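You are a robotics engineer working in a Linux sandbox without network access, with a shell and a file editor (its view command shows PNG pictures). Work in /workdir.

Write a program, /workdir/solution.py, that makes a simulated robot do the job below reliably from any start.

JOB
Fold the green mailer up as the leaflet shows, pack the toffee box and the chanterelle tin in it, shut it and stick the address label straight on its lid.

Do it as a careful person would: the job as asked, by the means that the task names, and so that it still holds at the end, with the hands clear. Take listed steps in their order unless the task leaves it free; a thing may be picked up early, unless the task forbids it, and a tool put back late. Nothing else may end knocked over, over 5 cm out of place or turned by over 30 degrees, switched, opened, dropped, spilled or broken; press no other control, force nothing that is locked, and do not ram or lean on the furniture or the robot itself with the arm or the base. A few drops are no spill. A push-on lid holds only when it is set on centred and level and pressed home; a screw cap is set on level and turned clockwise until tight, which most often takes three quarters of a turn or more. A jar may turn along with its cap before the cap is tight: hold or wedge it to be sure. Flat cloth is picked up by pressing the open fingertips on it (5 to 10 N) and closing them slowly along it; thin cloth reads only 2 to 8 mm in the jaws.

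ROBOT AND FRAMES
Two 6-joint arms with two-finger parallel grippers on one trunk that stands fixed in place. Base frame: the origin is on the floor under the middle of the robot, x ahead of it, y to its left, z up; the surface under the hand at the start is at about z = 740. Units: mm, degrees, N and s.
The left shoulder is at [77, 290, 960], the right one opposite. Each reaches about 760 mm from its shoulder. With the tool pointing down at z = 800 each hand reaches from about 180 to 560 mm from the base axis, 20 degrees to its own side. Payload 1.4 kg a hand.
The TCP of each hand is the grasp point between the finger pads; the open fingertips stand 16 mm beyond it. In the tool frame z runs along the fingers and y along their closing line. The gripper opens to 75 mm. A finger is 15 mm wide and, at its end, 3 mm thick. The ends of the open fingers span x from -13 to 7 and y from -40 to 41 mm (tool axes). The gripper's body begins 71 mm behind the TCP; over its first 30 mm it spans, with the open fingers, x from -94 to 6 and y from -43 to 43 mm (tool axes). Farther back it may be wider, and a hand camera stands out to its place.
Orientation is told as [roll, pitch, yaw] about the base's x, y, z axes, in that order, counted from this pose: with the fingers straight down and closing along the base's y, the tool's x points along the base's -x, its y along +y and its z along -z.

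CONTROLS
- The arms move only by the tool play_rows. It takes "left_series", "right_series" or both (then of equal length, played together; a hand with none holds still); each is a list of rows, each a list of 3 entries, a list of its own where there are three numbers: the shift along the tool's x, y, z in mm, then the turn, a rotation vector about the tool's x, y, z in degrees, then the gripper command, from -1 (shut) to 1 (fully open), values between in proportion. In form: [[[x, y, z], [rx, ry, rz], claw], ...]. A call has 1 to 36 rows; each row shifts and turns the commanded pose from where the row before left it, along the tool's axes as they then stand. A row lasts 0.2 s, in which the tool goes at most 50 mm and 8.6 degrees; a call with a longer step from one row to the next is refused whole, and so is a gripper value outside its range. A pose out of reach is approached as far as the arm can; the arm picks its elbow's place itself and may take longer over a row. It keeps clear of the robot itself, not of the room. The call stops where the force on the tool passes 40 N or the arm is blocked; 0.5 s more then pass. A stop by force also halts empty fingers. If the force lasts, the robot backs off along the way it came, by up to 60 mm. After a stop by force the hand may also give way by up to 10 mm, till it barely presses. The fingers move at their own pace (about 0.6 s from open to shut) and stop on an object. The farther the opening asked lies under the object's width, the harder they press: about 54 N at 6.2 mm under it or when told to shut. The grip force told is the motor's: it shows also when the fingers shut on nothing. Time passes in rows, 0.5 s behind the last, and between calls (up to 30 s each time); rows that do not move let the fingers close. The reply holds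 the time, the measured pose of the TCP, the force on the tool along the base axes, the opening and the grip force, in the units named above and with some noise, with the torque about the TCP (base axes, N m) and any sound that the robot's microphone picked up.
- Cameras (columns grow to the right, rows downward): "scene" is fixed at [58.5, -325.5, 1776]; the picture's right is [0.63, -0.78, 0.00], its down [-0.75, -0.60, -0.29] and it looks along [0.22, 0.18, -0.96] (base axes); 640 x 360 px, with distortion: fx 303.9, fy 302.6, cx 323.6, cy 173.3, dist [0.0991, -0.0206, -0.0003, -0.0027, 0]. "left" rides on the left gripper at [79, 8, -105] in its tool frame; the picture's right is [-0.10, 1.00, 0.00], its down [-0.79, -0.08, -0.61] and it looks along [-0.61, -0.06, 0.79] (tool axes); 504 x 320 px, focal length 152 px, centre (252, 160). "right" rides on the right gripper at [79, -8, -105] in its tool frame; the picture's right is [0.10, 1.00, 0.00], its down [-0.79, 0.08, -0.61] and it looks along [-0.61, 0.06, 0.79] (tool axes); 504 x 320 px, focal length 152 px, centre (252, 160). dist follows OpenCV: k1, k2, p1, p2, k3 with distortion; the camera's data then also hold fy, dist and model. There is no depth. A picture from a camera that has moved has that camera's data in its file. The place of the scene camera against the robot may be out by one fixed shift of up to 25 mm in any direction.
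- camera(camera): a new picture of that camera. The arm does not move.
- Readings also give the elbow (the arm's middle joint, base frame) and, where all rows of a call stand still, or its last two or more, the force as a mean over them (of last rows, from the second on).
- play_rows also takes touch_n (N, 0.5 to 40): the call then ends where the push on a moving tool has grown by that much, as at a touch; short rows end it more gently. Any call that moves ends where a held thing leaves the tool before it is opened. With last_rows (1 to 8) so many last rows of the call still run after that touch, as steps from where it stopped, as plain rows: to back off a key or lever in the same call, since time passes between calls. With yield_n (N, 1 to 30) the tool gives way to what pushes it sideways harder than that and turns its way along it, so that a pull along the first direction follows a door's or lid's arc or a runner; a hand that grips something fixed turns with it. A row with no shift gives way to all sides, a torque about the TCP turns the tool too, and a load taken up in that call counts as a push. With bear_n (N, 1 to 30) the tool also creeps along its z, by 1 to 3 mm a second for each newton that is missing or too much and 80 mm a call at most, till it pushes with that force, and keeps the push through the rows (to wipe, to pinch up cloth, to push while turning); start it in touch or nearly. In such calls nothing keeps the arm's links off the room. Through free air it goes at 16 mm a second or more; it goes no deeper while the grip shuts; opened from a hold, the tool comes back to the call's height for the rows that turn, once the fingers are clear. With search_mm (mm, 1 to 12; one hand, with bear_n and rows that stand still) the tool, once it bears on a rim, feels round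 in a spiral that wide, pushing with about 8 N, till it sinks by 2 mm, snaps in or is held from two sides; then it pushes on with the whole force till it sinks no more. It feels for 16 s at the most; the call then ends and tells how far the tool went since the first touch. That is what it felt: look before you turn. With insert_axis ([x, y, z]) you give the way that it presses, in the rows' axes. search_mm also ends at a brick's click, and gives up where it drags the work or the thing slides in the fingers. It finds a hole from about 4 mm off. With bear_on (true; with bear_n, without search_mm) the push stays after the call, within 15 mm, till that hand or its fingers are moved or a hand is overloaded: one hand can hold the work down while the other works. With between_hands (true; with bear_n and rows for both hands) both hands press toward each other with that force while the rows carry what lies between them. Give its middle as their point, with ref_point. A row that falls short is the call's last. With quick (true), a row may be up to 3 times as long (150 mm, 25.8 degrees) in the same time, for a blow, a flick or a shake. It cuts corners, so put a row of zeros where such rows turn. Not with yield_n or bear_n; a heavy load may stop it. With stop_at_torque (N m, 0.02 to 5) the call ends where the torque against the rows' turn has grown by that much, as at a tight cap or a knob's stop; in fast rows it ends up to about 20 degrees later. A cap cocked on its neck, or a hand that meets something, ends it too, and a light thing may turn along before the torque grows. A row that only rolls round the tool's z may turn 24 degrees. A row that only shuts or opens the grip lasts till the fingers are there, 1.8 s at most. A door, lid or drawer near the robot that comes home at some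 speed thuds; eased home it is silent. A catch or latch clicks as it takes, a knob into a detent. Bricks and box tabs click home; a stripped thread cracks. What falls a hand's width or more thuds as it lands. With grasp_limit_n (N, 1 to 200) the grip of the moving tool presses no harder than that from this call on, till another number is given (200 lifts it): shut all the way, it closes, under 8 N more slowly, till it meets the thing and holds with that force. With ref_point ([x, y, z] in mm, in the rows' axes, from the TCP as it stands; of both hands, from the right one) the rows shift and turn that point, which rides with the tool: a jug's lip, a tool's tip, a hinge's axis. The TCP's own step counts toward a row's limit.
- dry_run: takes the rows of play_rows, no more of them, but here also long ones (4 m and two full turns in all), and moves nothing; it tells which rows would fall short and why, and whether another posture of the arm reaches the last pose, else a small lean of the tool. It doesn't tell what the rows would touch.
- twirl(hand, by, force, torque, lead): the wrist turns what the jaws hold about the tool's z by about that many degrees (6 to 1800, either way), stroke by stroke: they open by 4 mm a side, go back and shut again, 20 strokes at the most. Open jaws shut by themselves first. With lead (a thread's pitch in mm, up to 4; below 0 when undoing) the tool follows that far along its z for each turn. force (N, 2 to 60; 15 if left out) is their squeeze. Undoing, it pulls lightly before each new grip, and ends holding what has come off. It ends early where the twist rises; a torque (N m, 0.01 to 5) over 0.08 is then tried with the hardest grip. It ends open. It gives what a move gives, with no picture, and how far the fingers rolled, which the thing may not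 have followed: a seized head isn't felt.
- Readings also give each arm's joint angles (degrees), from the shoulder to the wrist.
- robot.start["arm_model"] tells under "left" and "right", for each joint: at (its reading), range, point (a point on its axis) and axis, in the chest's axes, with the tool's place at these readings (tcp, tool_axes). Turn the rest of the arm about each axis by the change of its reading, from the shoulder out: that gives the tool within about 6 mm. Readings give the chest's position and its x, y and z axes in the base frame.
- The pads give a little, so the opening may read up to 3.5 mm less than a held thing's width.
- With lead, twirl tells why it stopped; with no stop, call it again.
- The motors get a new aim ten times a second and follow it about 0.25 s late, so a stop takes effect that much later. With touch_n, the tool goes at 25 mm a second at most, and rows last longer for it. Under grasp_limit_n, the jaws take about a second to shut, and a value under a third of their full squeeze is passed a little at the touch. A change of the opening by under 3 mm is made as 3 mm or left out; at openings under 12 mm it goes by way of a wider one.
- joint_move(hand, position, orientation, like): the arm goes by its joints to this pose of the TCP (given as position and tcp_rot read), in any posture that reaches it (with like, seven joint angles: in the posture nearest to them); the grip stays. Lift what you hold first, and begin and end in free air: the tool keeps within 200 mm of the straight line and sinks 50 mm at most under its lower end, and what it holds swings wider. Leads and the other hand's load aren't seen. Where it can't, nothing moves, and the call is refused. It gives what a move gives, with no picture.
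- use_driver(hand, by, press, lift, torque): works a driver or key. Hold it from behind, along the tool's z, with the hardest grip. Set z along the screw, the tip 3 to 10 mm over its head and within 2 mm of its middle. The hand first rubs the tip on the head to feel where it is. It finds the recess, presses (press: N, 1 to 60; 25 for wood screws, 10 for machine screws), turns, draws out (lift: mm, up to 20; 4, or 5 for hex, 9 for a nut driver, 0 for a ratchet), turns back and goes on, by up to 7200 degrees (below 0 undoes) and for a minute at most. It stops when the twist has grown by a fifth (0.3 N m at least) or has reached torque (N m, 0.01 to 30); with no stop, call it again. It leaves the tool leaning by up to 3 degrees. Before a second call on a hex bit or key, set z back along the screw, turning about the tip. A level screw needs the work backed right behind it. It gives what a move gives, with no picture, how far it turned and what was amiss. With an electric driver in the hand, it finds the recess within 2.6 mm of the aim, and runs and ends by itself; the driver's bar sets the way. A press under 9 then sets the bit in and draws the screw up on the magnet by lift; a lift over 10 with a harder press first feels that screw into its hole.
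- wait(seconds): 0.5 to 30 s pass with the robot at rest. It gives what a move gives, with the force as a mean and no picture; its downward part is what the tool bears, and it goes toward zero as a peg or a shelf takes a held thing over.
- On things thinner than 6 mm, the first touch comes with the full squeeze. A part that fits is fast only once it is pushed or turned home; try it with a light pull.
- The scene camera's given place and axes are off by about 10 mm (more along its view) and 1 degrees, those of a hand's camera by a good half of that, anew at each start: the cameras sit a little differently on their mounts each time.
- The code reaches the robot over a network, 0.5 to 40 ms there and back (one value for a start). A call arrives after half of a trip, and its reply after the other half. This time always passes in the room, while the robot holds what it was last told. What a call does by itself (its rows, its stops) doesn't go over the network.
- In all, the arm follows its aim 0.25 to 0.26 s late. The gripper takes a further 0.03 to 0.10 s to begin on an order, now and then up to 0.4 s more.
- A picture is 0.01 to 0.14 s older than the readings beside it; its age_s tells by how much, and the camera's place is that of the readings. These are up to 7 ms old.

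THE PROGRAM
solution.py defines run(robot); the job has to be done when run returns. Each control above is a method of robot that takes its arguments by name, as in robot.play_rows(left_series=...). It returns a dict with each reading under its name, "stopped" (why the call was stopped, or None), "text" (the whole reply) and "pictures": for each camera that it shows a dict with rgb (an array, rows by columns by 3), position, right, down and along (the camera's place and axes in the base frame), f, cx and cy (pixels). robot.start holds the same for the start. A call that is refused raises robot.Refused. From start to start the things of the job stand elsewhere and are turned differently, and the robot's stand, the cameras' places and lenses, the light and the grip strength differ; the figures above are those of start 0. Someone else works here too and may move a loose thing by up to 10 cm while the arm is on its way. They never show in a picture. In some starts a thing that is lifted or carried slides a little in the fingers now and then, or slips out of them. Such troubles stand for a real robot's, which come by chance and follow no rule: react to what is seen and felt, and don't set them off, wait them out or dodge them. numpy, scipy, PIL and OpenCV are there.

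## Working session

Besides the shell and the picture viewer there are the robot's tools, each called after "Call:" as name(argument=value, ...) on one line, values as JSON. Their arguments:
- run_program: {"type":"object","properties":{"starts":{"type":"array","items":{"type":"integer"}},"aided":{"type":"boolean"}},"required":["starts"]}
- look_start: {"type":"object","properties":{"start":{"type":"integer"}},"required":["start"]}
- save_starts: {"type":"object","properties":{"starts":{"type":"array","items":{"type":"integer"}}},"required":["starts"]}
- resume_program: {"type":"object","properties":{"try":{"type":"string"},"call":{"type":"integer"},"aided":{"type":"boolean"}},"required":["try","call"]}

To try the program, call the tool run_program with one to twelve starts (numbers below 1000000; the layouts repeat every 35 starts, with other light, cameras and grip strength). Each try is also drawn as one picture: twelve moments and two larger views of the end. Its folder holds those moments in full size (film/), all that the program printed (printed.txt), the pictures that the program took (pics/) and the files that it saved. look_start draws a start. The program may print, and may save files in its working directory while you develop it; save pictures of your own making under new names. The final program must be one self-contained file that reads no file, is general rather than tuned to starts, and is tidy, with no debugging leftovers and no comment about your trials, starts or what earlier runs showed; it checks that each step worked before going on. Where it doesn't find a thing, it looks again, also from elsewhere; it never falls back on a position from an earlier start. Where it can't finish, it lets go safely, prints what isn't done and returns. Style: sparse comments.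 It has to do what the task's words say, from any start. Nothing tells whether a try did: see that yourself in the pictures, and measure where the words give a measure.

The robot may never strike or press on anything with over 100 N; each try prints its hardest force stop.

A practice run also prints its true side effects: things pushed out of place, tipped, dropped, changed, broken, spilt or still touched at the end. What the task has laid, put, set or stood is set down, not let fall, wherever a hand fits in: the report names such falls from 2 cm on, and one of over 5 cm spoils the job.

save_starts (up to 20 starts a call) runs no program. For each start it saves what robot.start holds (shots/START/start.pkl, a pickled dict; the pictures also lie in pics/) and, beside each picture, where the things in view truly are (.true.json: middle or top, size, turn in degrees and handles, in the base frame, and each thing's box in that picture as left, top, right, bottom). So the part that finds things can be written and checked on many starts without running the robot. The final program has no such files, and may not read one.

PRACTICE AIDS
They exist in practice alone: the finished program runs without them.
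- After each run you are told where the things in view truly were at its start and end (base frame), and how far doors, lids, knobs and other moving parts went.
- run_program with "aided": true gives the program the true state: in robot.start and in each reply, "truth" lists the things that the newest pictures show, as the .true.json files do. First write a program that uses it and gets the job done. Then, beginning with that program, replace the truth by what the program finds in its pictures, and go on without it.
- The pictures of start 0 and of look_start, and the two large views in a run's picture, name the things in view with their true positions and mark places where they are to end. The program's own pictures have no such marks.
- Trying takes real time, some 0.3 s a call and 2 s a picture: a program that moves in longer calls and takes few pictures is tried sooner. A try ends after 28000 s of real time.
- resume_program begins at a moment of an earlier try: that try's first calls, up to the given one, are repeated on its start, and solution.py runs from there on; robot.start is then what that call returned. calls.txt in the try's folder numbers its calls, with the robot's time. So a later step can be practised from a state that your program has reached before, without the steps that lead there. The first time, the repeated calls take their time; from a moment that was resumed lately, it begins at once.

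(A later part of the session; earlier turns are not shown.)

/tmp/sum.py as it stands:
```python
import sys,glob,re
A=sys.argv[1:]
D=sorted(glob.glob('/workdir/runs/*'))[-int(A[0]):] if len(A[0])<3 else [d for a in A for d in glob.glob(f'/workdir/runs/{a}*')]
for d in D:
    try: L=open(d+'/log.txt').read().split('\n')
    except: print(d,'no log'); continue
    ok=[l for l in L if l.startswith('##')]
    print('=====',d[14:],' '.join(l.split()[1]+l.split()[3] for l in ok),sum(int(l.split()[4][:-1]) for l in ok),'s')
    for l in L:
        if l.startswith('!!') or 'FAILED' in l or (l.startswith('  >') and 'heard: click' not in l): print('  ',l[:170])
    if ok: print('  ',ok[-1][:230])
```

Call:
run_program(starts=[0,2,4,14,21,26,29,33], aided=true)

```text
start 0: the program ran to its end; ended at 215 s after 123 calls; force stops 1, the hardest at 43 N; side effects: none; picture: runs/081_start0/film.png
truly, at the start (base frame, mm): green mailer middle [315.0, -50.0, 741.0], turned -88.0 degrees; toffee box middle [475.0, 174.0, 749.0], turned -153.0 degrees; green mailer inside top [319.0, -50.0, 743.0], turned -88.0 degrees; chanterelle tin middle [362.0, 327.0, 749.0], turned 1.0 degrees; address label middle [268.0, -418.0, 815.0], turned -113.0 degrees; green mailer right outer wall middle [319.0, -174.0, 741.0], turned to -0.0 degrees (shut 90.0, open 0.0); green mailer right wall top middle [320.0, -208.0, 741.0], turned to 0.0 degrees (shut 90.0, open 0.0); green mailer right back ear middle [404.0, -162.0, 741.0], turned to 0.0 degrees (shut 90.0, open 0.0); green mailer right inner wall middle [321.0, -241.0, 741.0], turned to 0.0 degrees (shut 90.0, open 0.0); green mailer left wall top middle [309.0, 108.0, 741.0], turned to 0.0 degrees (shut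 90.0, open 0.0); green mailer left inner wall middle [308.0, 141.0, 741.0], turned to 0.0 degrees (shut 90.0, open 0.0); green mailer right front ear middle [233.0, -168.0, 741.0], turned to -0.0 degrees (shut 90.0, open 0.0); green mailer left outer wall middle [310.0, 74.0, 741.0], turned to -0.0 degrees (shut 90.0, open 0.0); green mailer back wall middle [402.0, -47.0, 741.0], turned to -0.0 degrees (shut 90.0, open 0.0); green mailer right lid wing middle [491.0, -149.0, 741.0], turned to 0.0 degrees (shut 90.0, open 0.0); green mailer left back ear middle [396.0, 68.0, 741.0], turned to 0.0 degrees (shut 90.0, open 0.0)
truly, at the end (base frame, mm): green mailer middle [359.0, -125.0, 741.0], turned 6.0 degrees; toffee box middle [480.0, 254.0, 749.0], turned -154.0 degrees; green mailer inside top [358.0, -121.0, 743.0], turned 6.0 degrees; chanterelle tin middle [362.0, 327.0, 749.0], turned 1.0 degrees; address label middle [268.0, -418.0, 815.0], turned -113.0 degrees; green mailer tuck flap middle [340.0, 55.0, 892.0], turned to 12.4 degrees (shut 90.0, open 0.0); label feeder middle [292.0, -429.0, 777.0], turned -113.0 degrees; green mailer front wall middle [365.0, -185.0, 772.0], turned to 83.5 degrees (shut 90.0, open 0.0); green mailer lid middle [346.0, 0.0, 833.0], turned to -17.9 degrees (shut 90.0, open 0.0); green mailer left front ear middle [251.0, -198.0, 770.0], turned to -4.5 degrees (shut 90.0, open 0.0); green mailer right lid wing middle [449.0, 12.0, 833.0], turned to 0.1 degrees (shut 90.0, open 0.0); green mailer right front ear middle [479.0, -174.0, 770.0], turned to -4.5 degrees (shut 90.0, open 0.0); green mailer left lid wing middle [242.0, -10.0, 833.0], turned to 0.2 degrees (shut 90.0, open 0.0); flower wreath middle [360.0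, -573.0, 818.0], turned -90.0 degrees; green mailer left outer wall middle [235.0, -138.0, 742.0], turned to 0.0 degrees (shut 90.0, open 0.0); green mailer back wall middle [351.0, -54.0, 768.0], turned to 61.2 degrees (shut 90.0, open 0.0)
truly, parts that move: green mailer right outer wall turns from 90 (shut) to 0 (open) degrees: -0 at the start, -0 to 0.2 on the way, -0 at the end; green mailer right wall top turns from 90 (shut) to 0 (open) degrees: 0 at the start, 0 to 0.3 on the way, 0.3 at the end; green mailer right back ear turns from 90 (shut) to 0 (open) degrees: 0 at the start, 0 to 0 on the way, -0 at the end; green mailer right inner wall turns from 90 (shut) to 0 (open) degrees: 0 at the start, 0 to 0.3 on the way, 0.3 at the end; green mailer left wall top turns from 90 (shut) to 0 (open) degrees: 0 at the start, 0 to 0 on the way, -0 at the end; green mailer left inner wall turns from 90 (shut) to 0 (open) degrees: 0 at the start, 0 to 0 on the way, -0 at the end; green mailer right front ear turns from 90 (shut) to 0 (open) degrees: -0 at the start, -17.2 to 0.1 on the way, -4.5 at the end; green mailer left outer wall turns from 90 (shut) to 0 (open) degrees: -0 at the start, -0 to 0.1 on the way, 0 at the end
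3 FAIL 123

start 2: the program ran to its end; ended at 144 s after 94 calls; force stops 2, the hardest at 41 N; side effects: none; picture: runs/081_start2/film.png
truly, at the start (base frame, mm): green mailer middle [548.0, -29.0, 741.0], turned 120.0 degrees; toffee box middle [450.0, 341.0, 749.0], turned -72.0 degrees; green mailer inside top [544.0, -31.0, 743.0], turned 120.0 degrees; chanterelle tin middle [338.0, 261.0, 749.0], turned -165.0 degrees; address label middle [485.0, -396.0, 815.0], turned -53.0 degrees; green mailer tuck flap middle [328.0, -158.0, 741.0], turned to -0.0 degrees (shut 90.0, open 0.0); green mailer lid middle [399.0, -116.0, 741.0], turned to -0.0 degrees (shut 90.0, open 0.0); green mailer right lid wing middle [345.0, -26.0, 741.0], turned to 0.0 degrees (shut 90.0, open 0.0); green mailer right inner wall middle [451.0, 136.0, 741.0], turned to 0.0 degrees (shut 90.0, open 0.0); green mailer right wall top middle [468.0, 107.0, 741.0], turned to 0.0 degrees (shut 90.0, open 0.0); green mailer back wall middle [472.0, -73.0, 741.0], turned to -0.0 degrees (shut 90.0, open 0.0); green mailer left lid wing middle [451.0, -207.0, 741.0], turned to 0.0 degrees (shut 90.0, open 0.0); green mailer right back ear middle [416.0, 27.0, 741.0], turned to 0.0 degrees (shut 90.0, open 0.0); green mailer right outer wall middle [485.0, 78.0, 741.0], turned to -0.0 degrees (shut 90.0, open 0.0); green mailer left back ear middle [532.0, -172.0, 741.0], turned to 0.0 degrees (shut 90.0, open 0.0); green mailer right front ear middle [564.0, 113.0, 741.0], turned to -0.0 degrees (shut 90.0, open 0.0)
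truly, at the end (base frame, mm): green mailer middle [422.0, -28.0, 742.0], turned 33.0 degrees; toffee box middle [450.0, 341.0, 749.0], turned -72.0 degrees; green mailer inside top [419.0, -25.0, 743.0], turned 33.0 degrees; chanterelle tin middle [336.0, 272.0, 749.0], turned -166.0 degrees; address label middle [485.0, -396.0, 815.0], turned -53.0 degrees; green mailer left front ear middle [372.0, -163.0, 742.0], turned to 0.0 degrees (shut 90.0, open 0.0); green mailer right back ear middle [471.0, 107.0, 742.0], turned to 0.0 degrees (shut 90.0, open 0.0); green mailer left wall top middle [289.0, -115.0, 742.0], turned to 0.2 degrees (shut 90.0, open 0.0); green mailer left inner wall middle [262.0, -133.0, 742.0], turned to -0.1 degrees (shut 90.0, open 0.0); green mailer left outer wall middle [318.0, -96.0, 742.0], turned to -0.0 degrees (shut 90.0, open 0.0); green mailer right lid wing middle [414.0, 174.0, 742.0], turned to 0.0 degrees (shut 90.0, open 0.0); green mailer right wall top middle [554.0, 58.0, 742.0], turned to 0.2 degrees (shut 90.0, open 0.0); green mailer right inner wall middle [581.0, 77.0, 742.0], turned to 0.0 degrees (shut 90.0, open 0.0); green mailer right outer wall middle [525.0, 40.0, 742.0], turned to -0.0 degrees (shut 90.0, open 0.0); green mailer left back ear middle [278.0, -19.0, 742.0], turned to 0.0 degrees (shut 90.0, open 0.0); green mailer front wall middle [469.0, -101.0, 742.0], turned to 0.0 degrees (shut 90.0, open 0.0)
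truly, parts that move: green mailer tuck flap turns from 90 (shut) to 0 (open) degrees: -0 at the start, -0 to -0 on the way, 0 at the end; green mailer lid turns from 90 (shut) to 0 (open) degrees: -0 at the start, -0 to -0 on the way, 0 at the end; green mailer right lid wing turns from 90 (shut) to 0 (open) degrees: 0 at the start, 0 to 0.1 on the way, 0 at the end; green mailer right inner wall turns from 90 (shut) to 0 (open) degrees: 0 at the start, 0 to 0 on the way, 0 at the end; green mailer right wall top turns from 90 (shut) to 0 (open) degrees: 0 at the start, 0 to 0.2 on the way, 0.2 at the end; green mailer back wall turns from 90 (shut) to 0 (open) degrees: -0 at the start, -0 to -0 on the way, -0 at the end; green mailer left lid wing turns from 90 (shut) to 0 (open) degrees: 0 at the start, 0 to 0 on the way, 0 at the end; green mailer right back ear turns from 90 (shut) to 0 (open) degrees: 0 at the start, 0 to 0 on the way, 0 at the end
2 FAIL 94

start 4: the program ran to its end; ended at 391 s after 184 calls; force stops 0; side effects: parcel front is still touched; picture: runs/081_start4/film.png
truly, at the start (base frame, mm): green mailer middle [455.0, 11.0, 741.0], turned -105.0 degrees; toffee box middle [608.0, 248.0, 749.0], turned -173.0 degrees; green mailer inside top [459.0, 10.0, 743.0], turned -105.0 degrees; chanterelle tin middle [395.0, 333.0, 749.0], turned -52.0 degrees; address label middle [598.0, -357.0, 815.0], turned -74.0 degrees; green mailer right front ear middle [343.0, -78.0, 741.0], turned to -0.0 degrees (shut 90.0, open 0.0); green mailer left front ear middle [401.0, 144.0, 741.0], turned to -0.0 degrees (shut 90.0, open 0.0); green mailer right outer wall middle [423.0, -109.0, 741.0], turned to -0.0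 degrees (shut 90.0, open 0.0); green mailer right wall top middle [415.0, -142.0, 741.0], turned to 0.0 degrees (shut 90.0, open 0.0); green mailer right inner wall middle [406.0, -174.0, 741.0], turned to 0.0 degrees (shut 90.0, open 0.0); green mailer front wall middle [371.0, 33.0, 741.0], turned to 0.0 degrees (shut 90.0, open 0.0); green mailer left outer wall middle [486.0, 131.0, 741.0], turned to -0.0 degrees (shut 90.0, open 0.0); green mailer left wall top middle [495.0, 163.0, 741.0], turned to 0.0 degrees (shut 90.0, open 0.0); green mailer left inner wall middle [504.0, 196.0, 741.0], turned to 0.0 degrees (shut 90.0, open 0.0); green mailer right back ear middle [508.0, -122.0, 741.0], turned to 0.0 degrees (shut 90.0, open 0.0); green mailer left back ear middle [567.0, 100.0, 741.0], turned to 0.0 degrees (shut 90.0, open 0.0)
truly, at the end (base frame, mm): green mailer middle [410.0, -42.0, 741.0], turned -101.0 degrees; toffee box middle [512.0, 356.0, 749.0], turned -177.0 degrees; chanterelle tin middle [395.0, 333.0, 749.0], turned -52.0 degrees; address label middle [598.0, -357.0, 815.0], turned -74.0 degrees; green mailer right front ear middle [360.0, -130.0, 771.0], turned to 76.6 degrees (shut 90.0, open 0.0); green mailer front wall middle [354.0, -31.0, 772.0], turned to 88.9 degrees (shut 90.0, open 0.0); green mailer left front ear middle [396.0, 62.0, 771.0], turned to 67.4 degrees (shut 90.0, open 0.0); green mailer left inner wall middle [438.0, 98.0, 785.0], turned to 49.8 degrees (shut 90.0, open 0.0); green mailer left back ear middle [465.0, 42.0, 775.0], turned to 82.3 degrees (shut 90.0, open 0.0); green mailer right outer wall middle [387.0, -164.0, 742.0], turned to 0.7 degrees (shut 90.0, open 0.0); green mailer right back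 ear middle [429.0, -141.0, 775.0], turned to 81.9 degrees (shut 90.0, open 0.0); green mailer left outer wall middle [434.0, 79.0, 747.0], turned to 9.9 degrees (shut 90.0, open 0.0); green mailer left wall top middle [440.0, 110.0, 755.0], turned to 57.1 degrees (shut 90.0, open 0.0); green mailer left lid wing middle [535.0, 40.0, 841.0], turned to 0.4 degrees (shut 90.0, open 0.0); green mailer back wall middle [471.0, -54.0, 772.0], turned to 79.7 degrees (shut 90.0, open 0.0); green mailer lid middle [514.0, -62.0, 841.0], turned to -33.9 degrees (shut 90.0, open 0.0)
truly, parts that move: green mailer right front ear turns from 90 (shut) to 0 (open) degrees: -0 at the start, -19 to 132.9 on the way, 76.6 at the end; green mailer left front ear turns from 90 (shut) to 0 (open) degrees: -0 at the start, -19 to 137.3 on the way, 67.4 at the end; green mailer right outer wall turns from 90 (shut) to 0 (open) degrees: -0 at the start, -0 to 4.4 on the way, 0.7 at the end; green mailer right wall top turns from 90 (shut) to 0 (open) degrees: 0 at the start, 0 to 0.3 on the way, 0.2 at the end; green mailer right inner wall turns from 90 (shut) to 0 (open) degrees: 0 at the start, 0 to 0 on the way, -0 at the end; green mailer front wall turns from 90 (shut) to 0 (open) degrees: 0 at the start, 0 to 143.3 on the way, 88.9 at the end; green mailer left outer wall turns from 90 (shut) to 0 (open) degrees: -0 at the start, -0.4 to 90.4 on the way, 9.9 at the end; green mailer left wall top turns from 90 (shut) to 0 (open) degrees: 0 at the start, 0 to 104.7 on the way, 57.1 at the end
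6 FAIL 184

start 14: the program ran to its end; ended at 285 s after 141 calls; force stops 0; side effects: none; picture: runs/081_start14/film.png
truly, at the start (base frame, mm): green mailer middle [463.0, 39.0, 741.0], turned -13.0 degrees; toffee box middle [394.0, 369.0, 749.0], turned 76.0 degrees; green mailer inside top [464.0, 43.0, 743.0], turned -13.0 degrees; chanterelle tin middle [461.0, 522.0, 749.0], turned 149.0 degrees; address label middle [345.0, -230.0, 815.0], turned -74.0 degrees; green mailer left front ear middle [332.0, -19.0, 741.0], turned to -0.0 degrees (shut 90.0, open 0.0); green mailer left wall top middle [309.0, 74.0, 741.0], turned to -0.0 degrees (shut 90.0, open 0.0); green mailer left inner wall middle [277.0, 81.0, 741.0], turned to -0.0 degrees (shut 90.0, open 0.0); green mailer left lid wing middle [400.0, 231.0, 741.0], turned to 0.0 degrees (shut 90.0, open 0.0); green mailer left outer wall middle [342.0, 66.0, 741.0], turned to -0.0 degrees (shut 90.0, open 0.0); green mailer left back ear middle [370.0, 148.0, 741.0], turned to 0.0 degrees (shut 90.0, open 0.0); green mailer front wall middle [444.0, -45.0, 741.0], turned to 0.0 degrees (shut 90.0, open 0.0); label feeder middle [370.0, -222.0, 777.0], turned -74.0 degrees; green mailer lid middle [501.0, 207.0, 741.0], turned to -0.0 degrees (shut 90.0, open 0.0); green mailer tuck flap middle [519.0, 287.0, 741.0], turned to -0.0 degrees (shut 90.0, open 0.0); green mailer back wall middle [483.0, 124.0, 741.0], turned to -0.0 degrees (shut 90.0, open 0.0)
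truly, at the end (base frame, mm): green mailer middle [413.0, 16.0, 742.0], turned 16.0 degrees; toffee box middle [328.0, 469.0, 749.0], turned 77.0 degrees; green mailer inside top [412.0, 19.0, 743.0], turned 16.0 degrees; chanterelle tin middle [461.0, 522.0, 749.0], turned 149.0 degrees; address label middle [345.0, -230.0, 815.0], turned -74.0 degrees; green mailer tuck flap middle [343.0, 260.0, 742.0], turned to 0.1 degrees (shut 90.0, open 0.0); label feeder middle [370.0, -222.0, 777.0], turned -74.0 degrees; green mailer lid middle [365.0, 181.0, 742.0], turned to -0.0 degrees (shut 90.0, open 0.0); green mailer left lid wing middle [265.0, 153.0, 742.0], turned to 0.5 degrees (shut 90.0, open 0.0); green mailer left front ear middle [319.0, -74.0, 770.0], turned to -0.6 degrees (shut 90.0, open 0.0); green mailer right lid wing middle [465.0, 211.0, 742.0], turned to 0.1 degrees (shut 90.0, open 0.0); green mailer front wall middle [430.0, -43.0, 771.0], turned to 82.4 degrees (shut 90.0, open 0.0); green mailer back wall middle [389.0, 99.0, 742.0], turned to 0.0 degrees (shut 90.0, open 0.0); green mailer left back ear middle [279.0, 66.0, 742.0], turned to 0.1 degrees (shut 90.0, open 0.0); green mailer left outer wall middle [294.0, -19.0, 742.0], turned to 0.0 degrees (shut 90.0, open 0.0); green mailer left wall top middle [261.0, -28.0, 742.0], turned to -0.0 degrees (shut 90.0, open 0.0)
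truly, parts that move: green mailer left front ear turns from 90 (shut) to 0 (open) degrees: -0 at the start, -11.1 to -0 on the way, -0.6 at the end; green mailer left wall top turns from 90 (shut) to 0 (open) degrees: -0 at the start, -0 to -0 on the way, -0 at the end; green mailer left inner wall turns from 90 (shut) to 0 (open) degrees: -0 at the start, -0 to -0 on the way, -0 at the end; green mailer left lid wing turns from 90 (shut) to 0 (open) degrees: 0 at the start, 0 to 0.5 on the way, 0.5 at the end; green mailer left outer wall turns from 90 (shut) to 0 (open) degrees: -0 at the start, -0 to -0 on the way, 0 at the end; green mailer left back ear turns from 90 (shut) to 0 (open) degrees: 0 at the start, 0 to 0.1 on the way, 0.1 at the end; green mailer front wall turns from 90 (shut) to 0 (open) degrees: 0 at the start, 0 to 140.2 on the way, 82.4 at the end; green mailer lid turns from 90 (shut) to 0 (open) degrees: -0 at the start, -0 to 0.4 on the way, -0 at the end
3 FAIL 141

start 21: the program ran to its end; ended at 423 s after 208 calls; force stops 0; side effects: parcel front is still touched; picture: runs/081_start21/film.png
truly, at the start (base frame, mm): green mailer middle [396.0, 48.0, 741.0], turned 93.0 degrees; toffee box middle [487.0, 345.0, 749.0], turned 156.0 degrees; green mailer inside top [392.0, 48.0, 743.0], turned 93.0 degrees; chanterelle tin middle [318.0, 368.0, 749.0], turned 52.0 degrees; address label middle [234.0, -234.0, 815.0], turned -96.0 degrees; green mailer left back ear middle [316.0, -71.0, 741.0], turned to 0.0 degrees (shut 90.0, open 0.0); green mailer left lid wing middle [228.0, -66.0, 741.0], turned to 0.0 degrees (shut 90.0, open 0.0); green mailer back wall middle [308.0, 43.0, 741.0], turned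 to -0.0 degrees (shut 90.0, open 0.0); green mailer lid middle [223.0, 39.0, 741.0], turned to -0.0 degrees (shut 90.0, open 0.0); green mailer left outer wall middle [402.0, -76.0, 741.0], turned to -0.0 degrees (shut 90.0, open 0.0); green mailer left wall top middle [404.0, -110.0, 741.0], turned to 0.0 degrees (shut 90.0, open 0.0); label feeder middle [260.0, -237.0, 777.0], turned -96.0 degrees; green mailer tuck flap middle [142.0, 34.0, 741.0], turned to -0.0 degrees (shut 90.0, open 0.0); green mailer left inner wall middle [406.0, -143.0, 741.0], turned to 0.0 degrees (shut 90.0, open 0.0); green mailer right inner wall middle [385.0, 239.0, 741.0], turned to 0.0 degrees (shut 90.0, open 0.0); green mailer right wall top middle [387.0, 206.0, 741.0], turned to 0.0 degrees (shut 90.0, open 0.0)
truly, at the end (base frame, mm): green mailer middle [390.0, 97.0, 741.0], turned -99.0 degrees; toffee box middle [458.0, 471.0, 749.0], turned 156.0 degrees; green mailer inside top [394.0, 96.0, 743.0], turned -99.0 degrees; chanterelle tin middle [319.0, 447.0, 749.0], turned 52.0 degrees; address label middle [234.0, -234.0, 815.0], turned -96.0 degrees; green mailer front wall middle [334.0, 106.0, 772.0], turned to 89.1 degrees (shut 90.0, open 0.0); green mailer right front ear middle [343.0, 8.0, 771.0], turned to 77.9 degrees (shut 90.0, open 0.0); green mailer left inner wall middle [413.0, 235.0, 789.0], turned to 61.8 degrees (shut 90.0, open 0.0); green mailer left front ear middle [373.0, 197.0, 771.0], turned to 75.6 degrees (shut 90.0, open 0.0); green mailer left back ear middle [442.0, 185.0, 774.0], turned to 77.4 degrees (shut 90.0, open 0.0); green mailer left outer wall middle [410.0, 218.0, 749.0], turned to 15.0 degrees (shut 90.0, open 0.0);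 green mailer left wall top middle [415.0, 249.0, 760.0], turned to 44.5 degrees (shut 90.0, open 0.0); green mailer right back ear middle [412.0, -3.0, 774.0], turned to 78.2 degrees (shut 90.0, open 0.0); green mailer right outer wall middle [371.0, -26.0, 742.0], turned to 0.7 degrees (shut 90.0, open 0.0); green mailer back wall middle [451.0, 87.0, 772.0], turned to 81.4 degrees (shut 90.0, open 0.0); green mailer left lid wing middle [512.0, 183.0, 840.0], turned to 0.2 degrees (shut 90.0, open 0.0)
truly, parts that move: green mailer left back ear turns from 90 (shut) to 0 (open) degrees: 0 at the start, -55 to 132.8 on the way, 77.4 at the end; green mailer left lid wing turns from 90 (shut) to 0 (open) degrees: 0 at the start, 0 to 0.2 on the way, 0.2 at the end; green mailer back wall turns from 90 (shut) to 0 (open) degrees: -0 at the start, -0 to 153.9 on the way, 81.4 at the end; green mailer lid turns from 90 (shut) to 0 (open) degrees: -0 at the start, -72.5 to 4.9 on the way, -39.4 at the end; green mailer left outer wall turns from 90 (shut) to 0 (open) degrees: -0 at the start, -0 to 90.4 on the way, 15 at the end; green mailer left wall top turns from 90 (shut) to 0 (open) degrees: 0 at the start, 0 to 81.9 on the way, 44.5 at the end; green mailer tuck flap turns from 90 (shut) to 0 (open) degrees: -0 at the start, -0 to 28.6 on the way, 9.1 at the end; green mailer left inner wall turns from 90 (shut) to 0 (open) degrees: 0 at the start, 0 to 110.1 on the way, 61.8 at the end
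6 FAIL 208

start 26: the program ran to its end; ended at 144 s after 105 calls; force stops 0; side effects: none; picture: runs/081_start26/film.png
truly, at the start (base frame, mm): green mailer middle [401.0, 37.0, 741.0], turned -155.0 degrees; toffee box middle [376.0, 330.0, 749.0], turned -50.0 degrees; green mailer inside top [402.0, 34.0, 743.0], turned -155.0 degrees; chanterelle tin middle [258.0, 207.0, 749.0], turned 10.0 degrees; address label middle [405.0, -388.0, 815.0], turned -52.0 degrees; green mailer right wall top middle [258.0, -30.0, 741.0], turned to 0.0 degrees (shut 90.0, open 0.0); green mailer right inner wall middle [228.0, -44.0, 741.0], turned to 0.0 degrees (shut 90.0, open 0.0); green mailer right outer wall middle [288.0, -15.0, 741.0], turned to -0.0 degrees (shut 90.0, open 0.0); green mailer right back ear middle [333.0, -89.0, 741.0], turned to 0.0 degrees (shut 90.0, open 0.0); green mailer front wall middle [364.0, 116.0, 741.0], turned to 0.0 degrees (shut 90.0, open 0.0); green mailer right front ear middle [260.0, 66.0, 741.0], turned to -0.0 degrees (shut 90.0, open 0.0); green mailer right lid wing middle [380.0, -164.0, 741.0], turned to 0.0 degrees (shut 90.0, open 0.0); green mailer left front ear middle [469.0, 164.0, 741.0], turned to -0.0 degrees (shut 90.0, open 0.0); green mailer back wall middle [438.0, -42.0, 741.0], turned to -0.0 degrees (shut 90.0, open 0.0); green mailer lid middle [474.0, -119.0, 741.0], turned to -0.0 degrees (shut 90.0, open 0.0); green mailer left outer wall middle [513.0, 90.0, 741.0], turned to -0.0 degrees (shut 90.0, open 0.0)
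truly, at the end (base frame, mm): green mailer middle [443.0, 33.0, 742.0], turned -129.0 degrees; toffee box middle [376.0, 330.0, 749.0], turned -50.0 degrees; green mailer inside top [447.0, 30.0, 743.0], turned -129.0 degrees; chanterelle tin middle [258.0, 207.0, 749.0], turned 10.0 degrees; address label middle [405.0, -388.0, 815.0], turned -52.0 degrees; label feeder middle [426.0, -372.0, 777.0], turned -52.0 degrees; green mailer left front ear middle [450.0, 176.0, 742.0], turned to 0.1 degrees (shut 90.0, open 0.0); green mailer front wall middle [376.0, 88.0, 742.0], turned to 0.1 degrees (shut 90.0, open 0.0); green mailer right inner wall middle [322.0, -115.0, 742.0], turned to -0.0 degrees (shut 90.0, open 0.0); green mailer left outer wall middle [522.0, 129.0, 742.0], turned to 0.1 degrees (shut 90.0, open 0.0); green mailer left wall top middle [544.0, 155.0, 742.0], turned to 0.0 degrees (shut 90.0, open 0.0); green mailer right back ear middle [437.0, -110.0, 742.0], turned to 0.0 degrees (shut 90.0, open 0.0); green mailer right lid wing middle [511.0, -158.0, 742.0], turned to 0.6 degrees (shut 90.0, open 0.0); green mailer right wall top middle [343.0, -89.0, 742.0], turned to -0.0 degrees (shut 90.0, open 0.0); green mailer left inner wall middle [565.0, 181.0, 742.0], turned to 0.0 degrees (shut 90.0, open 0.0); green mailer right front ear middle [304.0, -1.0, 742.0], turned to 0.0 degrees (shut 90.0, open 0.0)
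truly, parts that move: green mailer right wall top turns from 90 (shut) to 0 (open) degrees: 0 at the start, 0 to 0 on the way, -0 at the end; green mailer right inner wall turns from 90 (shut) to 0 (open) degrees: 0 at the start, 0 to 0 on the way, -0 at the end; green mailer right outer wall turns from 90 (shut) to 0 (open) degrees: -0 at the start, -0 to -0 on the way, 0 at the end; green mailer right back ear turns from 90 (shut) to 0 (open) degrees: 0 at the start, 0 to 0 on the way, 0 at the end; green mailer front wall turns from 90 (shut) to 0 (open) degrees: 0 at the start, 0 to 0.1 on the way, 0.1 at the end; green mailer right front ear turns from 90 (shut) to 0 (open) degrees: -0 at the start, -0 to -0 on the way, 0 at the end; green mailer right lid wing turns from 90 (shut) to 0 (open) degrees: 0 at the start, 0 to 0.6 on the way, 0.6 at the end; green mailer left front ear turns from 90 (shut) to 0 (open) degrees: -0 at the start, -0 to 0.1 on the way, 0.1 at the end
2 FAIL 105

start 29: the program ran to its end; ended at 118 s after 76 calls; force stops 2, the hardest at 53 N; side effects: parcel label feed is still touched; parcel is still touched; picture: runs/081_start29/film.png
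truly, at the start (base frame, mm): green mailer middle [415.0, 198.0, 741.0], turned -130.0 degrees; toffee box middle [543.0, 460.0, 749.0], turned -8.0 degrees; green mailer inside top [418.0, 195.0, 743.0], turned -130.0 degrees; chanterelle tin middle [374.0, 446.0, 749.0], turned -122.0 degrees; address label middle [376.0, -217.0, 815.0], turned -92.0 degrees; green mailer right inner wall middle [292.0, 52.0, 741.0], turned to 0.0 degrees (shut 90.0, open 0.0); green mailer right wall top middle [313.0, 77.0, 741.0], turned to 0.0 degrees (shut 90.0, open 0.0); green mailer right outer wall middle [335.0, 103.0, 741.0], turned to -0.0 degrees (shut 90.0, open 0.0); green mailer front wall middle [348.0, 254.0, 741.0], turned to 0.0 degrees (shut 90.0, open 0.0); green mailer right back ear middle [406.0, 55.0, 741.0], turned to 0.0 degrees (shut 90.0, open 0.0); green mailer right front ear middle [275.0, 165.0, 741.0], turned to -0.0 degrees (shut 90.0, open 0.0); green mailer left front ear middle [423.0, 341.0, 741.0], turned to -0.0 degrees (shut 90.0, open 0.0); green mailer right lid wing middle [480.0, 6.0, 741.0], turned to 0.0 degrees (shut 90.0, open 0.0); green mailer left outer wall middle [495.0, 293.0, 741.0], turned to -0.0 degrees (shut 90.0, open 0.0); label feeder middle [402.0, -218.0, 777.0], turned -92.0 degrees; green mailer left wall top middle [517.0, 319.0, 741.0], turned to 0.0 degrees (shut 90.0, open 0.0)
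truly, at the end (base frame, mm): green mailer middle [446.0, -6.0, 741.0], turned 17.0 degrees; toffee box middle [543.0, 460.0, 749.0], turned -8.0 degrees; green mailer inside top [445.0, -2.0, 743.0], turned 17.0 degrees; chanterelle tin middle [368.0, 463.0, 749.0], turned -123.0 degrees; address label middle [376.0, -217.0, 815.0], turned -92.0 degrees; green mailer back wall middle [421.0, 77.0, 742.0], turned to -0.0 degrees (shut 90.0, open 0.0); label feeder middle [402.0, -218.0, 777.0], turned -92.0 degrees; green mailer left back ear middle [311.0, 42.0, 742.0], turned to 0.1 degrees (shut 90.0, open 0.0); green mailer left outer wall middle [328.0, -42.0, 741.0], turned to 0.0 degrees (shut 90.0, open 0.0); green mailer front wall middle [472.0, -89.0, 741.0], turned to 0.1 degrees (shut 90.0, open 0.0); green mailer left front ear middle [362.0, -122.0, 742.0], turned to 0.8 degrees (shut 90.0, open 0.0); green mailer left wall top middle [295.0, -52.0, 742.0], turned to 0.4 degrees (shut 90.0, open 0.0); green mailer lid middle [396.0, 159.0, 741.0], turned to -0.0 degrees (shut 90.0, open 0.0); green mailer left lid wing middle [296.0, 129.0, 742.0], turned to 0.1 degrees (shut 90.0, open 0.0); green mailer right back ear middle [531.0, 110.0, 742.0], turned to 1.2 degrees (shut 90.0, open 0.0); green mailer left inner wall middle [264.0, -62.0, 742.0], turned to -0.0 degrees (shut 90.0, open 0.0)
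truly, parts that move: green mailer right inner wall turns from 90 (shut) to 0 (open) degrees: 0 at the start, 0 to 0.1 on the way, 0.1 at the end; green mailer right wall top turns from 90 (shut) to 0 (open) degrees: 0 at the start, 0 to 0.1 on the way, 0.1 at the end; green mailer right outer wall turns from 90 (shut) to 0 (open) degrees: -0 at the start, -0 to 0.1 on the way, 0.1 at the end; green mailer front wall turns from 90 (shut) to 0 (open) degrees: 0 at the start, 0 to 0.1 on the way, 0.1 at the end; green mailer right back ear turns from 90 (shut) to 0 (open) degrees: 0 at the start, 0 to 1.3 on the way, 1.2 at the end; green mailer right front ear turns from 90 (shut) to 0 (open) degrees: -0 at the start, -0 to -0 on the way, 0 at the end; green mailer left front ear turns from 90 (shut) to 0 (open) degrees: -0 at the start, -0 to 0.9 on the way, 0.8 at the end; green mailer right lid wing turns from 90 (shut) to 0 (open) degrees: 0 at the start, 0 to 0.1 on the way, 0.1 at the end
2 FAIL 76

start 33: the program ran to its end; ended at 427 s after 207 calls; force stops 0; side effects: none; picture: runs/081_start33/film.png
truly, at the start (base frame, mm): green mailer middle [416.0, -94.0, 741.0], turned -79.0 degrees; toffee box middle [608.0, 235.0, 749.0], turned 98.0 degrees; green mailer inside top [420.0, -93.0, 743.0], turned -79.0 degrees; chanterelle tin middle [373.0, 217.0, 749.0], turned 54.0 degrees; address label middle [550.0, -446.0, 815.0], turned -69.0 degrees; green mailer left front ear middle [309.0, 2.0, 741.0], turned to -0.0 degrees (shut 90.0, open 0.0); green mailer left inner wall middle [379.0, 94.0, 741.0], turned to 0.0 degrees (shut 90.0, open 0.0); green mailer left wall top middle [385.0, 61.0, 741.0], turned to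 0.0 degrees (shut 90.0, open 0.0); green mailer left outer wall middle [392.0, 28.0, 741.0], turned to -0.0 degrees (shut 90.0, open 0.0); green mailer front wall middle [331.0, -111.0, 741.0], turned to 0.0 degrees (shut 90.0, open 0.0); green mailer right front ear middle [354.0, -223.0, 741.0], turned to -0.0 degrees (shut 90.0, open 0.0); green mailer left back ear middle [477.0, 36.0, 741.0], turned to 0.0 degrees (shut 90.0, open 0.0); green mailer right outer wall middle [440.0, -215.0, 741.0], turned to -0.0 degrees (shut 90.0, open 0.0); green mailer right wall top middle [447.0, -249.0, 741.0], turned to 0.0 degrees (shut 90.0, open 0.0); green mailer back wall middle [501.0, -77.0, 741.0], turned to -0.0 degrees (shut 90.0, open 0.0); green mailer right inner wall middle [453.0, -281.0, 741.0], turned to 0.0 degrees (shut 90.0, open 0.0)
truly, at the end (base frame, mm): green mailer middle [393.0, -89.0, 741.0], turned -104.0 degrees; toffee box middle [393.0, -89.0, 752.0], turned 77.0 degrees; green mailer inside top [397.0, -90.0, 743.0], turned -104.0 degrees; chanterelle tin middle [419.0, 317.0, 749.0], turned 54.0 degrees; address label middle [550.0, -446.0, 815.0], turned -69.0 degrees; green mailer right wall top middle [371.0, -176.0, 802.0], turned to 91.9 degrees (shut 90.0, open 0.0); green mailer right lid wing middle [461.0, -213.0, 843.0], turned to 0.1 degrees (shut 90.0, open 0.0); green mailer right outer wall middle [370.0, -180.0, 772.0], turned to 89.5 degrees (shut 90.0, open 0.0); green mailer right inner wall middle [372.0, -173.0, 772.0], turned to 87.4 degrees (shut 90.0, open 0.0); green mailer left lid wing middle [511.0, -10.0, 843.0], turned to 0.7 degrees (shut 90.0, open 0.0); green mailer left wall top middle [414.0, -1.0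, 803.0], turned to 78.6 degrees (shut 90.0, open 0.0); green mailer lid middle [486.0, -112.0, 842.0], turned to -42.2 degrees (shut 90.0, open 0.0); green mailer left outer wall middle [415.0, 2.0, 772.0], turned to 89.6 degrees (shut 90.0, open 0.0); green mailer left inner wall middle [413.0, -5.0, 774.0], turned to 100.6 degrees (shut 90.0, open 0.0); green mailer front wall middle [337.0, -75.0, 772.0], turned to 89.0 degrees (shut 90.0, open 0.0); green mailer tuck flap middle [536.0, -124.0, 905.0], turned to 10.2 degrees (shut 90.0, open 0.0)
truly, parts that move: green mailer left front ear turns from 90 (shut) to 0 (open) degrees: -0 at the start, -22.5 to 134 on the way, 89.5 at the end; green mailer left inner wall turns from 90 (shut) to 0 (open) degrees: 0 at the start, 0 to 102.2 on the way, 100.6 at the end; green mailer left wall top turns from 90 (shut) to 0 (open) degrees: 0 at the start, 0 to 88.2 on the way, 78.6 at the end; green mailer left outer wall turns from 90 (shut) to 0 (open) degrees: -0 at the start, -0 to 90.4 on the way, 89.6 at the end; green mailer front wall turns from 90 (shut) to 0 (open) degrees: 0 at the start, 0 to 144.5 on the way, 89 at the end; green mailer right front ear turns from 90 (shut) to 0 (open) degrees: -0 at the start, -22.5 to 137.1 on the way, 89.5 at the end; green mailer left back ear turns from 90 (shut) to 0 (open) degrees: 0 at the start, -73.1 to 135.9 on the way, 89.5 at the end; green mailer right outer wall turns from 90 (shut) to 0 (open) degrees: -0 at the start, -0.1 to 90.4 on the way, 89.5 at the end
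8 FAIL 207
```

```bash
cd /workdir; python3 /tmp/sum.py 8
```

```text
===== 081_start0 0@27 1@33 2@72 3@123 488 s
     > 103 ['stopped in row 6 (left hand): the force on the tool passed its limit at 43 N (the readings are from after the stop); the commanded pose is now the measured one'
    [103] l FAILED off [-6.4  9.9  3.4] F [  0.  -6. -18.] felt [1. 1. 2.] gap 0.0
   !! [103] Setback: the left hand was stopped.
   !! [123] Setback: the mailer is not to be seen as it should be.
   ## 3 FAIL @123 188s [ 359. -125.   96.] fr84 ba61 li-18 tu12 lfe-4 rfe-4  
===== 081_start14 0@27 1@33 2@61 3@141 547 s
   !! [97] Setback: the back wall did not stay up.
   !! [141] Setback: the back wall did not stay up.
   ## 3 FAIL @141 322s [413.  16. 106.] fr82  
===== 081_start2 0@27 1@63 2@94 281 s
     > 80 ['stopped in row 29 (right hand): the force on the tool passed its limit at 41 N (the readings are from after the stop); the commanded pose is now the measured on'
    [80] l FAILED off [ 17.4 -12.1  -3.1] F [ 0.  0. -4.] felt [ 4. -2. -0.] gap 0.0
    [80] r FAILED off [ 91.8 -47.6  -0.8] F [ 0.  0. -4.] felt [ 2. -0. 14.] gap 0.0
   !! [80] Setback: the blank could not be moved.
     > 94 ['stopped in row 23 (right hand): the force on the tool passed its limit at 40 N (the readings are from after the stop); the commanded pose is now the measured on'
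    [94] l FAILED off [33.4  6.5 -3.1] F [ 0.  0. -4.] felt [-3.  0. -1.] gap 0.0
    [94] r FAILED off [ 73.9 -35.7   0.4] F [ 0.  0. -4.] felt [ 5.  1. 16.] gap 9.8
   !! [94] Setback: the blank could not be moved.
   ## 2 FAIL @94 114s [422. -28. 123.]   
===== 081_start21 0@27 1@39 2@88 3@113 4@131 5@150 6@208 1021 s
   !! [167] Setback: the wall's tabs did not click home.
   !! [208] Setback: the wall's tabs did not click home.
   ## 6 FAIL @208 325s [390.  97.  -9.] fr89 ba81 li-39 tu9 lfe76 lbe77 lo15 lr44 li62 rfe78 rbe78  
===== 081_start26 0@27 1@63 2@105 253 s
   !! [85] Setback: the mailer is not to be seen as it should be.
   !! [105] Setback: the mailer is not to be seen as it should be.
   ## 2 FAIL @105 103s [443.  33. -39.]   
===== 081_start29 0@27 1@33 2@76 258 s
     > 61 ['stopped in row 5 (right hand): the force on the tool passed its limit at 53 N (the readings are from after the stop); the commanded pose is now the measured one'
    [61] r FAILED off [ -4.2 -39.7  41.4] F [-4. 10.  0.] felt [ 5.  5. 14.] gap 0.0
   !! [61] Setback: the right hand was stopped.
     > 76 ['stopped in row 4 (right hand): the force on the tool passed its limit at 51 N (the readings are from after the stop); the commanded pose is now the measured one'
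    [76] r FAILED off [ -4.2 -37.4  40.8] F [-4. 10.  0.] felt [ 6.  6. 16.] gap 0.0
   !! [76] Setback: the right hand was stopped.
   ## 2 FAIL @76 157s [446.  -6. 107.] rbe1  
===== 081_start33 0@27 1@39 2@67 3@92 4@110 5@129 6@148 7@167 8@207 1021 s
   !! [185] Setback: the toffee box does not lie in the box.
   !! [207] Setback: the toffee box is not to be seen.
   ## 8 FAIL @207 101s [393. -89. -14.] fr89 ba89 li-42 tu10 lfe90 lbe90 lo90 lr79 li101 rfe90 rbe90 ro90 rr92 ri87  tof[ 0.  0. 12.]91 cha[-73. 400.   9.]68
===== 081_start4 0@27 1@33 2@71 3@96 4@114 5@133 6@184 953 s
   !! [152] Setback: the wall's tabs did not click home.
   !! [184] Setback: the wall's tabs did not click home.
   ## 6 FAIL @184 294s [410. -42. -11.] fr89 ba80 li-34 tu10 lfe67 lbe82 lo10 lr57 li50 rfe77 rbe82  
```

```bash
cd /workdir; for s in 2 26 29; do echo "=== $s"; cut -c1-150 runs/081_start$s/log.txt | grep -v '^  >' | head -48; done
```

```text
=== 2
== 0 find the mailer, the goods and the label
## 0 ok @27 74s [ 548.  -29. -150.]   
{'walls': array([374., -80.,  90.]), 'right ears': array([410., -35.,  10.]), 'left side': array([434., -50.,   0.]), 'right side': array([398., -20.,
== 1 make room for folding
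 [29] good cha True [325. 261.  15.] err [-13.  -0.] 0
 [30] l  off [ 1.1  0.6 -2.6] F [ 0.  0. -7.] felt [-1. -0.  3.] gap 0.0
 [31] l  off [-0.4  0.4 -2.4] F [ 0.  0. -7.] felt [ 3.  0. -2.] gap 0.0
 [33] good cha False [326. 260.  15.] err [-12.  -1.] 0
 [35] good cha True [325. 261.  16.] err [-13.  -0.] 1
 [36] l  off [ 1.2  0.4 -1.6] F [ 0.  0. -7.] felt [ 0. -0.  2.] gap 0.0
 [37] l  off [-0.8 -1.2 -1.9] F [ 0.  0. -7.] felt [ 3.  0. -1.] gap 0.0
 [39] good cha False [325. 260.  15.] err [-13.  -1.] 0
 [41] good cha True [325. 261.  15.] err [-13.   0.] 0
 [42] l  off [ 0.3  0.  -2.6] F [ 0.  0. -7.] felt [-1.  0.  1.] gap 0.0
 [43] l  off [ 0.3 -0.8 -3.1] F [ 0.  0. -7.] felt [ 3.  0. -1.] gap 0.0
 [45] good cha False [326. 260.  16.] err [-12.  -1.] 1
 [47] good cha True [325. 260.  15.] err [-13.  -1.] 0
 [48] l  off [-0.2  1.1 -2.4] F [ 0.  0. -7.] felt [ 0. -0.  2.] gap 0.0
 [49] l  off [ 0.7  1.1 -3.5] F [ 0.  0. -7.] felt [ 1. -0. -1.] gap 0.0
 [51] good cha False [324. 266.  13.] err [-13.  -1.] -1
 [53] good cha True [324. 266.  14.] err [-13.  -1.] 0
 [54] l  off [ 0.3  0.8 -2.9] F [ 0.  0. -7.] felt [-1.  0.  2.] gap 0.0
 [55] l  off [ 1.7  0.2 -2.5] F [ 0.  0. -7.] felt [ 3. -0. -1.] gap 0.0
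 [57] good cha False [324. 272.  14.] err [-12.  -0.] 0
 [59] good cha True [323. 271.  14.] err [-13.  -1.] 0
 [60] l  off [ 0.6  1.5 -2.5] F [ 0.  0. -7.] felt [ 1. -0.  1.] gap 0.0
 [61] l  off [-1.   0.5 -4.2] F [ 0.  0. -7.] felt [ 2. -1. -1.] gap 0.0
 [63] good cha False [324. 271.  14.] err [-12.  -1.] 0
## 1 ok @63 93s [ 548.  -29. -150.]   
== 2 raise the front wall
 [67] look True [ 533.  -29. -150.] d [-1.  1.  0.] err [-15.  -0.   0.] [(174, 0.73), (174, 0.73)] 
 [68] l  off [-1.4  1.1 -3. ] F [ 0.  0. -4.] felt [0. 0. 2.] gap 0.0
 [68] r  off [-4.8 -0.7  0.7] F [ 0.  0. -4.] felt [ 3. -0.  9.] gap 0.0
 [70] l  off [-7.6  9.4 -2.3] F [ 0.  0. -4.] felt [-3.  3.  1.] gap 0.0
 [70] r  off [47.5 -4.3 -2.6] F [ 0.  0. -4.] felt [11. -5. 18.] gap 0.0
 [71] l  off [-8.4 10.1 -3.2] F [ 0.  0. -4.] felt [-7.  5.  2.] gap 0.0
 [71] r  off [52.5 -3.4 -3. ] F [ 0.  0. -4.] felt [12. -6. 23.] gap 0.0
 [74] look True [368. -26. 137.] d [-37.  55.  30.] err [-13.  -2.  -0.] [(7, 0.06), (140, 0.76)] 
 [78] look True [365. -24. 137.] d [-3.  1. -0.] err [-16.  -0.  -0.] [(205, 0.86)] 
 [79] l  off [ 1.2  0.8 -1.9] F [ 0.  0. -4.] felt [-1.  1. 10.] gap 0.0
 [79] r  off [ 0.8 -0.4 -0.6] F [ 0.  0. -4.] felt [-1. -1.  5.] gap 0.0
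 [80] l FAILED off [ 17.4 -12.1  -3.1] F [ 0.  0. -4.] felt [ 4. -2. -0.] gap 0.0
 [80] r FAILED off [ 91.8 -47.6  -0.8] F [ 0.  0. -4.] felt [ 2. -0. 14.] gap 0.0
!! [80] Setback: the blank could not be moved.
 [88] look True [411. -37. 128.] d [ 46. -13.  -9.] err [-13.  -2.  -0.] [(270, 0.96)] 
 [92] look True [410. -35. 128.] d [-1.  3.  0.] err [-14.   0.   0.] [(197, 0.88)] 
 [93] l  off [ 0.6  0.6 -0.3] F [ 0.  0. -4.] felt [-0. -1.  3.] gap 0.0
 [93] r  off [-9.7  3.3 -1.5] F [ 0.  0. -4.] felt [-1. -2. 15.] gap 0.0
=== 26
== 0 find the mailer, the goods and the label
## 0 ok @27 65s [401.  37. -65.]   
{'walls': array([386., -35.,  90.]), 'right ears': array([374.,  10.,  15.]), 'left side': array([374., -20., -15.]), 'right side': array([386.,  70.,
== 1 make room for folding
 [29] good tof True [377. 327. 129.] err [ 1. -3.] -1
 [30] l  off [ 3.5  0.2 -1.9] F [ 0.  0. -7.] felt [-1. -1.  1.] gap 0.0
 [31] l  off [ 3.7 -0.4 -3.1] F [ 0.  0. -7.] felt [-1. -1.  0.] gap 0.0
 [33] good tof False [377. 329. 129.] err [ 1. -1.] -1
 [35] good tof True [377. 328. 129.] err [ 1. -2.] -1
 [36] l  off [ 3.7  0.3 -0.9] F [ 0.  0. -7.] felt [0. 0. 1.] gap 0.0
 [37] l  off [ 3.2  0.1 -1.8] F [ 0.  0. -7.] felt [-1. -0.  0.] gap 0.0
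 [39] good tof False [377. 328. 129.] err [ 1. -2.] -1
 [41] good tof True [377. 328. 129.] err [ 1. -2.] -1
 [42] l  off [ 3.3  0.2 -0.6] F [ 0.  0. -7.] felt [-1.  0.  1.] gap 0.0
 [43] l  off [ 3.3 -0.  -1.1] F [ 0.  0. -7.] felt [-4. -1. -0.] gap 0.0
 [45] good tof False [377. 328. 129.] err [ 1. -2.] -1
 [47] good tof True [377. 328. 129.] err [ 1. -2.] -1
 [48] l  off [ 3.6  0.4 -0. ] F [ 0.  0. -7.] felt [-0. -0.  1.] gap 0.0
 [49] l  off [ 2.4  0.1 -0.9] F [ 0.  0. -7.] felt [-4. -2.  1.] gap 0.0
 [51] good tof False [377. 328. 129.] err [ 1. -2.] -1
 [53] good tof True [377. 328. 129.] err [ 1. -2.] -1
 [54] l  off [2.8 0.3 0.3] F [ 0.  0. -7.] felt [0. 0. 1.] gap 0.0
 [55] l  off [ 2.4  1.  -0.1] F [ 0.  0. -7.] felt [-2. -1.  1.] gap 0.0
 [57] good tof False [377. 328. 129.] err [ 1. -2.] -1
 [59] good tof True [377. 328. 129.] err [ 1. -2.] -1
 [60] l  off [2.7 1.  1.8] F [ 0.  0. -7.] felt [ 0. -0.  0.] gap 0.0
 [61] l  off [1.7 1.4 0.3] F [ 0.  0. -7.] felt [-2. -1.  1.] gap 0.0
 [63] good tof False [377. 328. 129.] err [ 1. -2.] -1
## 1 ok @63 85s [401.  37. -65.]   
== 2 raise the front wall
 [67] look True [393.  35. -66.] d [-2.  1.  0.] err [-8. -2. -1.] [(203, 0.81)] 
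 [68] l  off [0.3 1.5 1.9] F [ 0.  0. -4.] felt [-9.  2.  2.] gap 0.0
 [68] r  off [2.5 1.1 0.8] F [ 0.  0. -4.] felt [-1. -1. 10.] gap 0.0
 [69] l  off [6.7 2.  0.4] F [ 0.  0. -4.] felt [-1.  2.  1.] gap 0.0
 [69] r  off [-11.9  -2.9   0.3] F [ 0.  0. -4.] felt [-6. -3.  3.] gap 0.0
 [70] l  off [11.3  3.3 -0.2] F [ 0.  0. -4.] felt [6. 2. 4.] gap 0.0
 [70] r  off [-11.1  -3.    0.1] F [ 0.  0. -4.] felt [-8. -2.  2.] gap 0.0
 [73] look False [354. -48.  24.] d [0. 0. 0.] err [-89. -81.  63.] [(10, 0.02), (27, 0.18)] 
 [77] look False [354. -48.  24.] d [0. 0. 0.] err [-89. -81.  63.] [(84, 0.3), (80, 0.32)] 
 [81] look False [354. -48.  24.] d [0. 0. 0.] err [-89. -81.  63.] [(62, 0.18), (66, 0.3)] 
 [85] look False [354. -48.  24.] d [0. 0. 0.] err [-89. -81.  63.] [(77, 0.25), (81, 0.32)] 
!! [85] Setback: the mailer is not to be seen as it should be.
 [93] look False [354. -48.  24.] d [0. 0. 0.] err [-89. -81.  63.] [(87, 0.3), (85, 0.32)] 
 [97] look False [354. -48.  24.] d [0. 0. 0.] err [-89. -81.  63.] [(89, 0.29), (84, 0.31)] 
 [101] look False [354. -48.  24.] d [0. 0. 0.] err [-89. -81.  63.] [(63, 0.19), (73, 0.28)] 
 [105] look False [354. -48.  24.] d [0. 0. 0.] err [-89. -81.  63.] [(79, 0.24), (74, 0.31)] 
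!! [105] Setback: the mailer is not to be seen as it should be.
## 2 FAIL @105 103s [443.  33. -39.]   
=== 29
== 0 find the mailer, the goods and the label
## 0 ok @27 74s [415. 198. -40.]   
{'walls': array([446.,  10., 110.]), 'right ears': array([434., 160.,   0.]), 'left side': array([434., 145.,   0.]), 'right side': array([386., 205.,
== 1 make room for folding
 [29] good cha True [354. 452.  59.] err [-20.   6.] 1
 [30] l  off [ 1.  -1.3 -3. ] F [ 0.  0. -7.] felt [-0.  1.  1.] gap 0.0
 [31] l  off [ 1.2 -4.4 -3.1] F [ 0.  0. -7.] felt [ 1. -0.  3.] gap 0.0
 [33] good cha True [347. 471.  59.] err [-21.   8.] 2
## 1 ok @33 27s [415. 198. -40.]   
== 2 raise the front wall
 [37] look True [404. 210. -38.] d [-0.  4. -0.] err [-11.  12.   2.] [(302, 0.88)] 
 [38] l  off [ 0.3 -0.7 -1.5] F [ 0.  0. -4.] felt [-4. -1.  1.] gap 0.0
 [38] r  off [ 1.   0.4 -1.5] F [ 0.  0. -4.] felt [-3. -3.  3.] gap 0.0
 [39] l  off [-2.8 13.7  1.2] F [ 0.  0. -4.] felt [-4.  4.  6.] gap 0.0
 [39] r  off [ -5.3 -11.1  -1.1] F [ 0.  0. -4.] felt [-0. -3.  4.] gap 0.0
 [40] l  off [-8.8 10.1  1.9] F [ 0.  0. -4.] felt [-5.  3.  2.] gap 0.0
 [40] r  off [  4.5 -11.9  -1.2] F [ 0.  0. -4.] felt [-3. -7.  6.] gap 0.0
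 [43] look True [374. 122.  33.] d [ 2. -4. -0.] err [-7. 10.  3.] [(118, 0.8)] 
 [47] look True [374. 124.  31.] d [-1.  2. -1.] err [-7. 12.  1.] [(243, 0.84)] 
 [48] l  off [ 0.6 -0.7 -2.9] F [ 0.  0. -4.] felt [ 2. -0.  1.] gap 0.0
 [48] r  off [ 1.2  1.2 -2.3] F [ 0.  0. -4.] felt [2. 1. 0.] gap 0.0
 [49] l  off [-5.5  7.4 -0.5] F [ 0.  0. -4.] felt [-4.  4.  1.] gap 0.0
 [49] r  off [ 1.5 -9.1 -0.2] F [ 0.  0. -4.] felt [-2. -4.  6.] gap 0.0
 [50] l  off [-12.8   9.9   0.6] F [ 0.  0. -4.] felt [-7.  4.  1.] gap 0.0
 [50] r  off [  6.7 -12.5  -0.3] F [ 0.  0. -4.] felt [-2. -6.  5.] gap 0.0
 [53] look True [439.   6. 110.] d [-7. -4. -0.] err [-7. 11.  3.] [(161, 0.76), (161, 0.76)] 
 [57] look True [442.   4. 109.] d [ 3. -2. -1.] err [-4.  9.  2.] [(173, 0.78), (174, 0.78)] 
 [58] l  off [-6.6  3.9 -6.1] F [  1.  -2. -22.] felt [-0.  1. 20.] gap 0.0
 [60] look True [442.   9. 109.] d [-0.  4.  0.] err [-4. 14.  2.] [(64, 0.87)] fr5/0
 [61] r FAILED off [ -4.2 -39.7  41.4] F [-4. 10.  0.] felt [ 5.  5. 14.] gap 0.0
!! [61] Setback: the right hand was stopped.
 [69] look True [443.   8. 109.] d [ 1. -0.  0.] err [-3. 13.  2.] [(298, 0.86)] fr2/0
 [72] look True [442.   4. 109.] d [-1. -4. -1.] err [-4.  9.  2.] [(178, 0.75), (178, 0.74)] fr1/0
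 [73] l  off [-8.9  6.9 -7.6] F [  1.  -2. -22.] felt [-0.  4. 24.] gap 0.0
 [75] look True [442.   8. 109.] d [-1.  4.  0.] err [-4. 13.  2.] [(66, 0.87)] fr8/0
 [76] r FAILED off [ -4.2 -37.4  40.8] F [-4. 10.  0.] felt [ 6.  6. 16.] gap 0.0
!! [76] Setback: the right hand was stopped.
## 2 FAIL @76 157s [446.  -6. 107.] rbe1  
```

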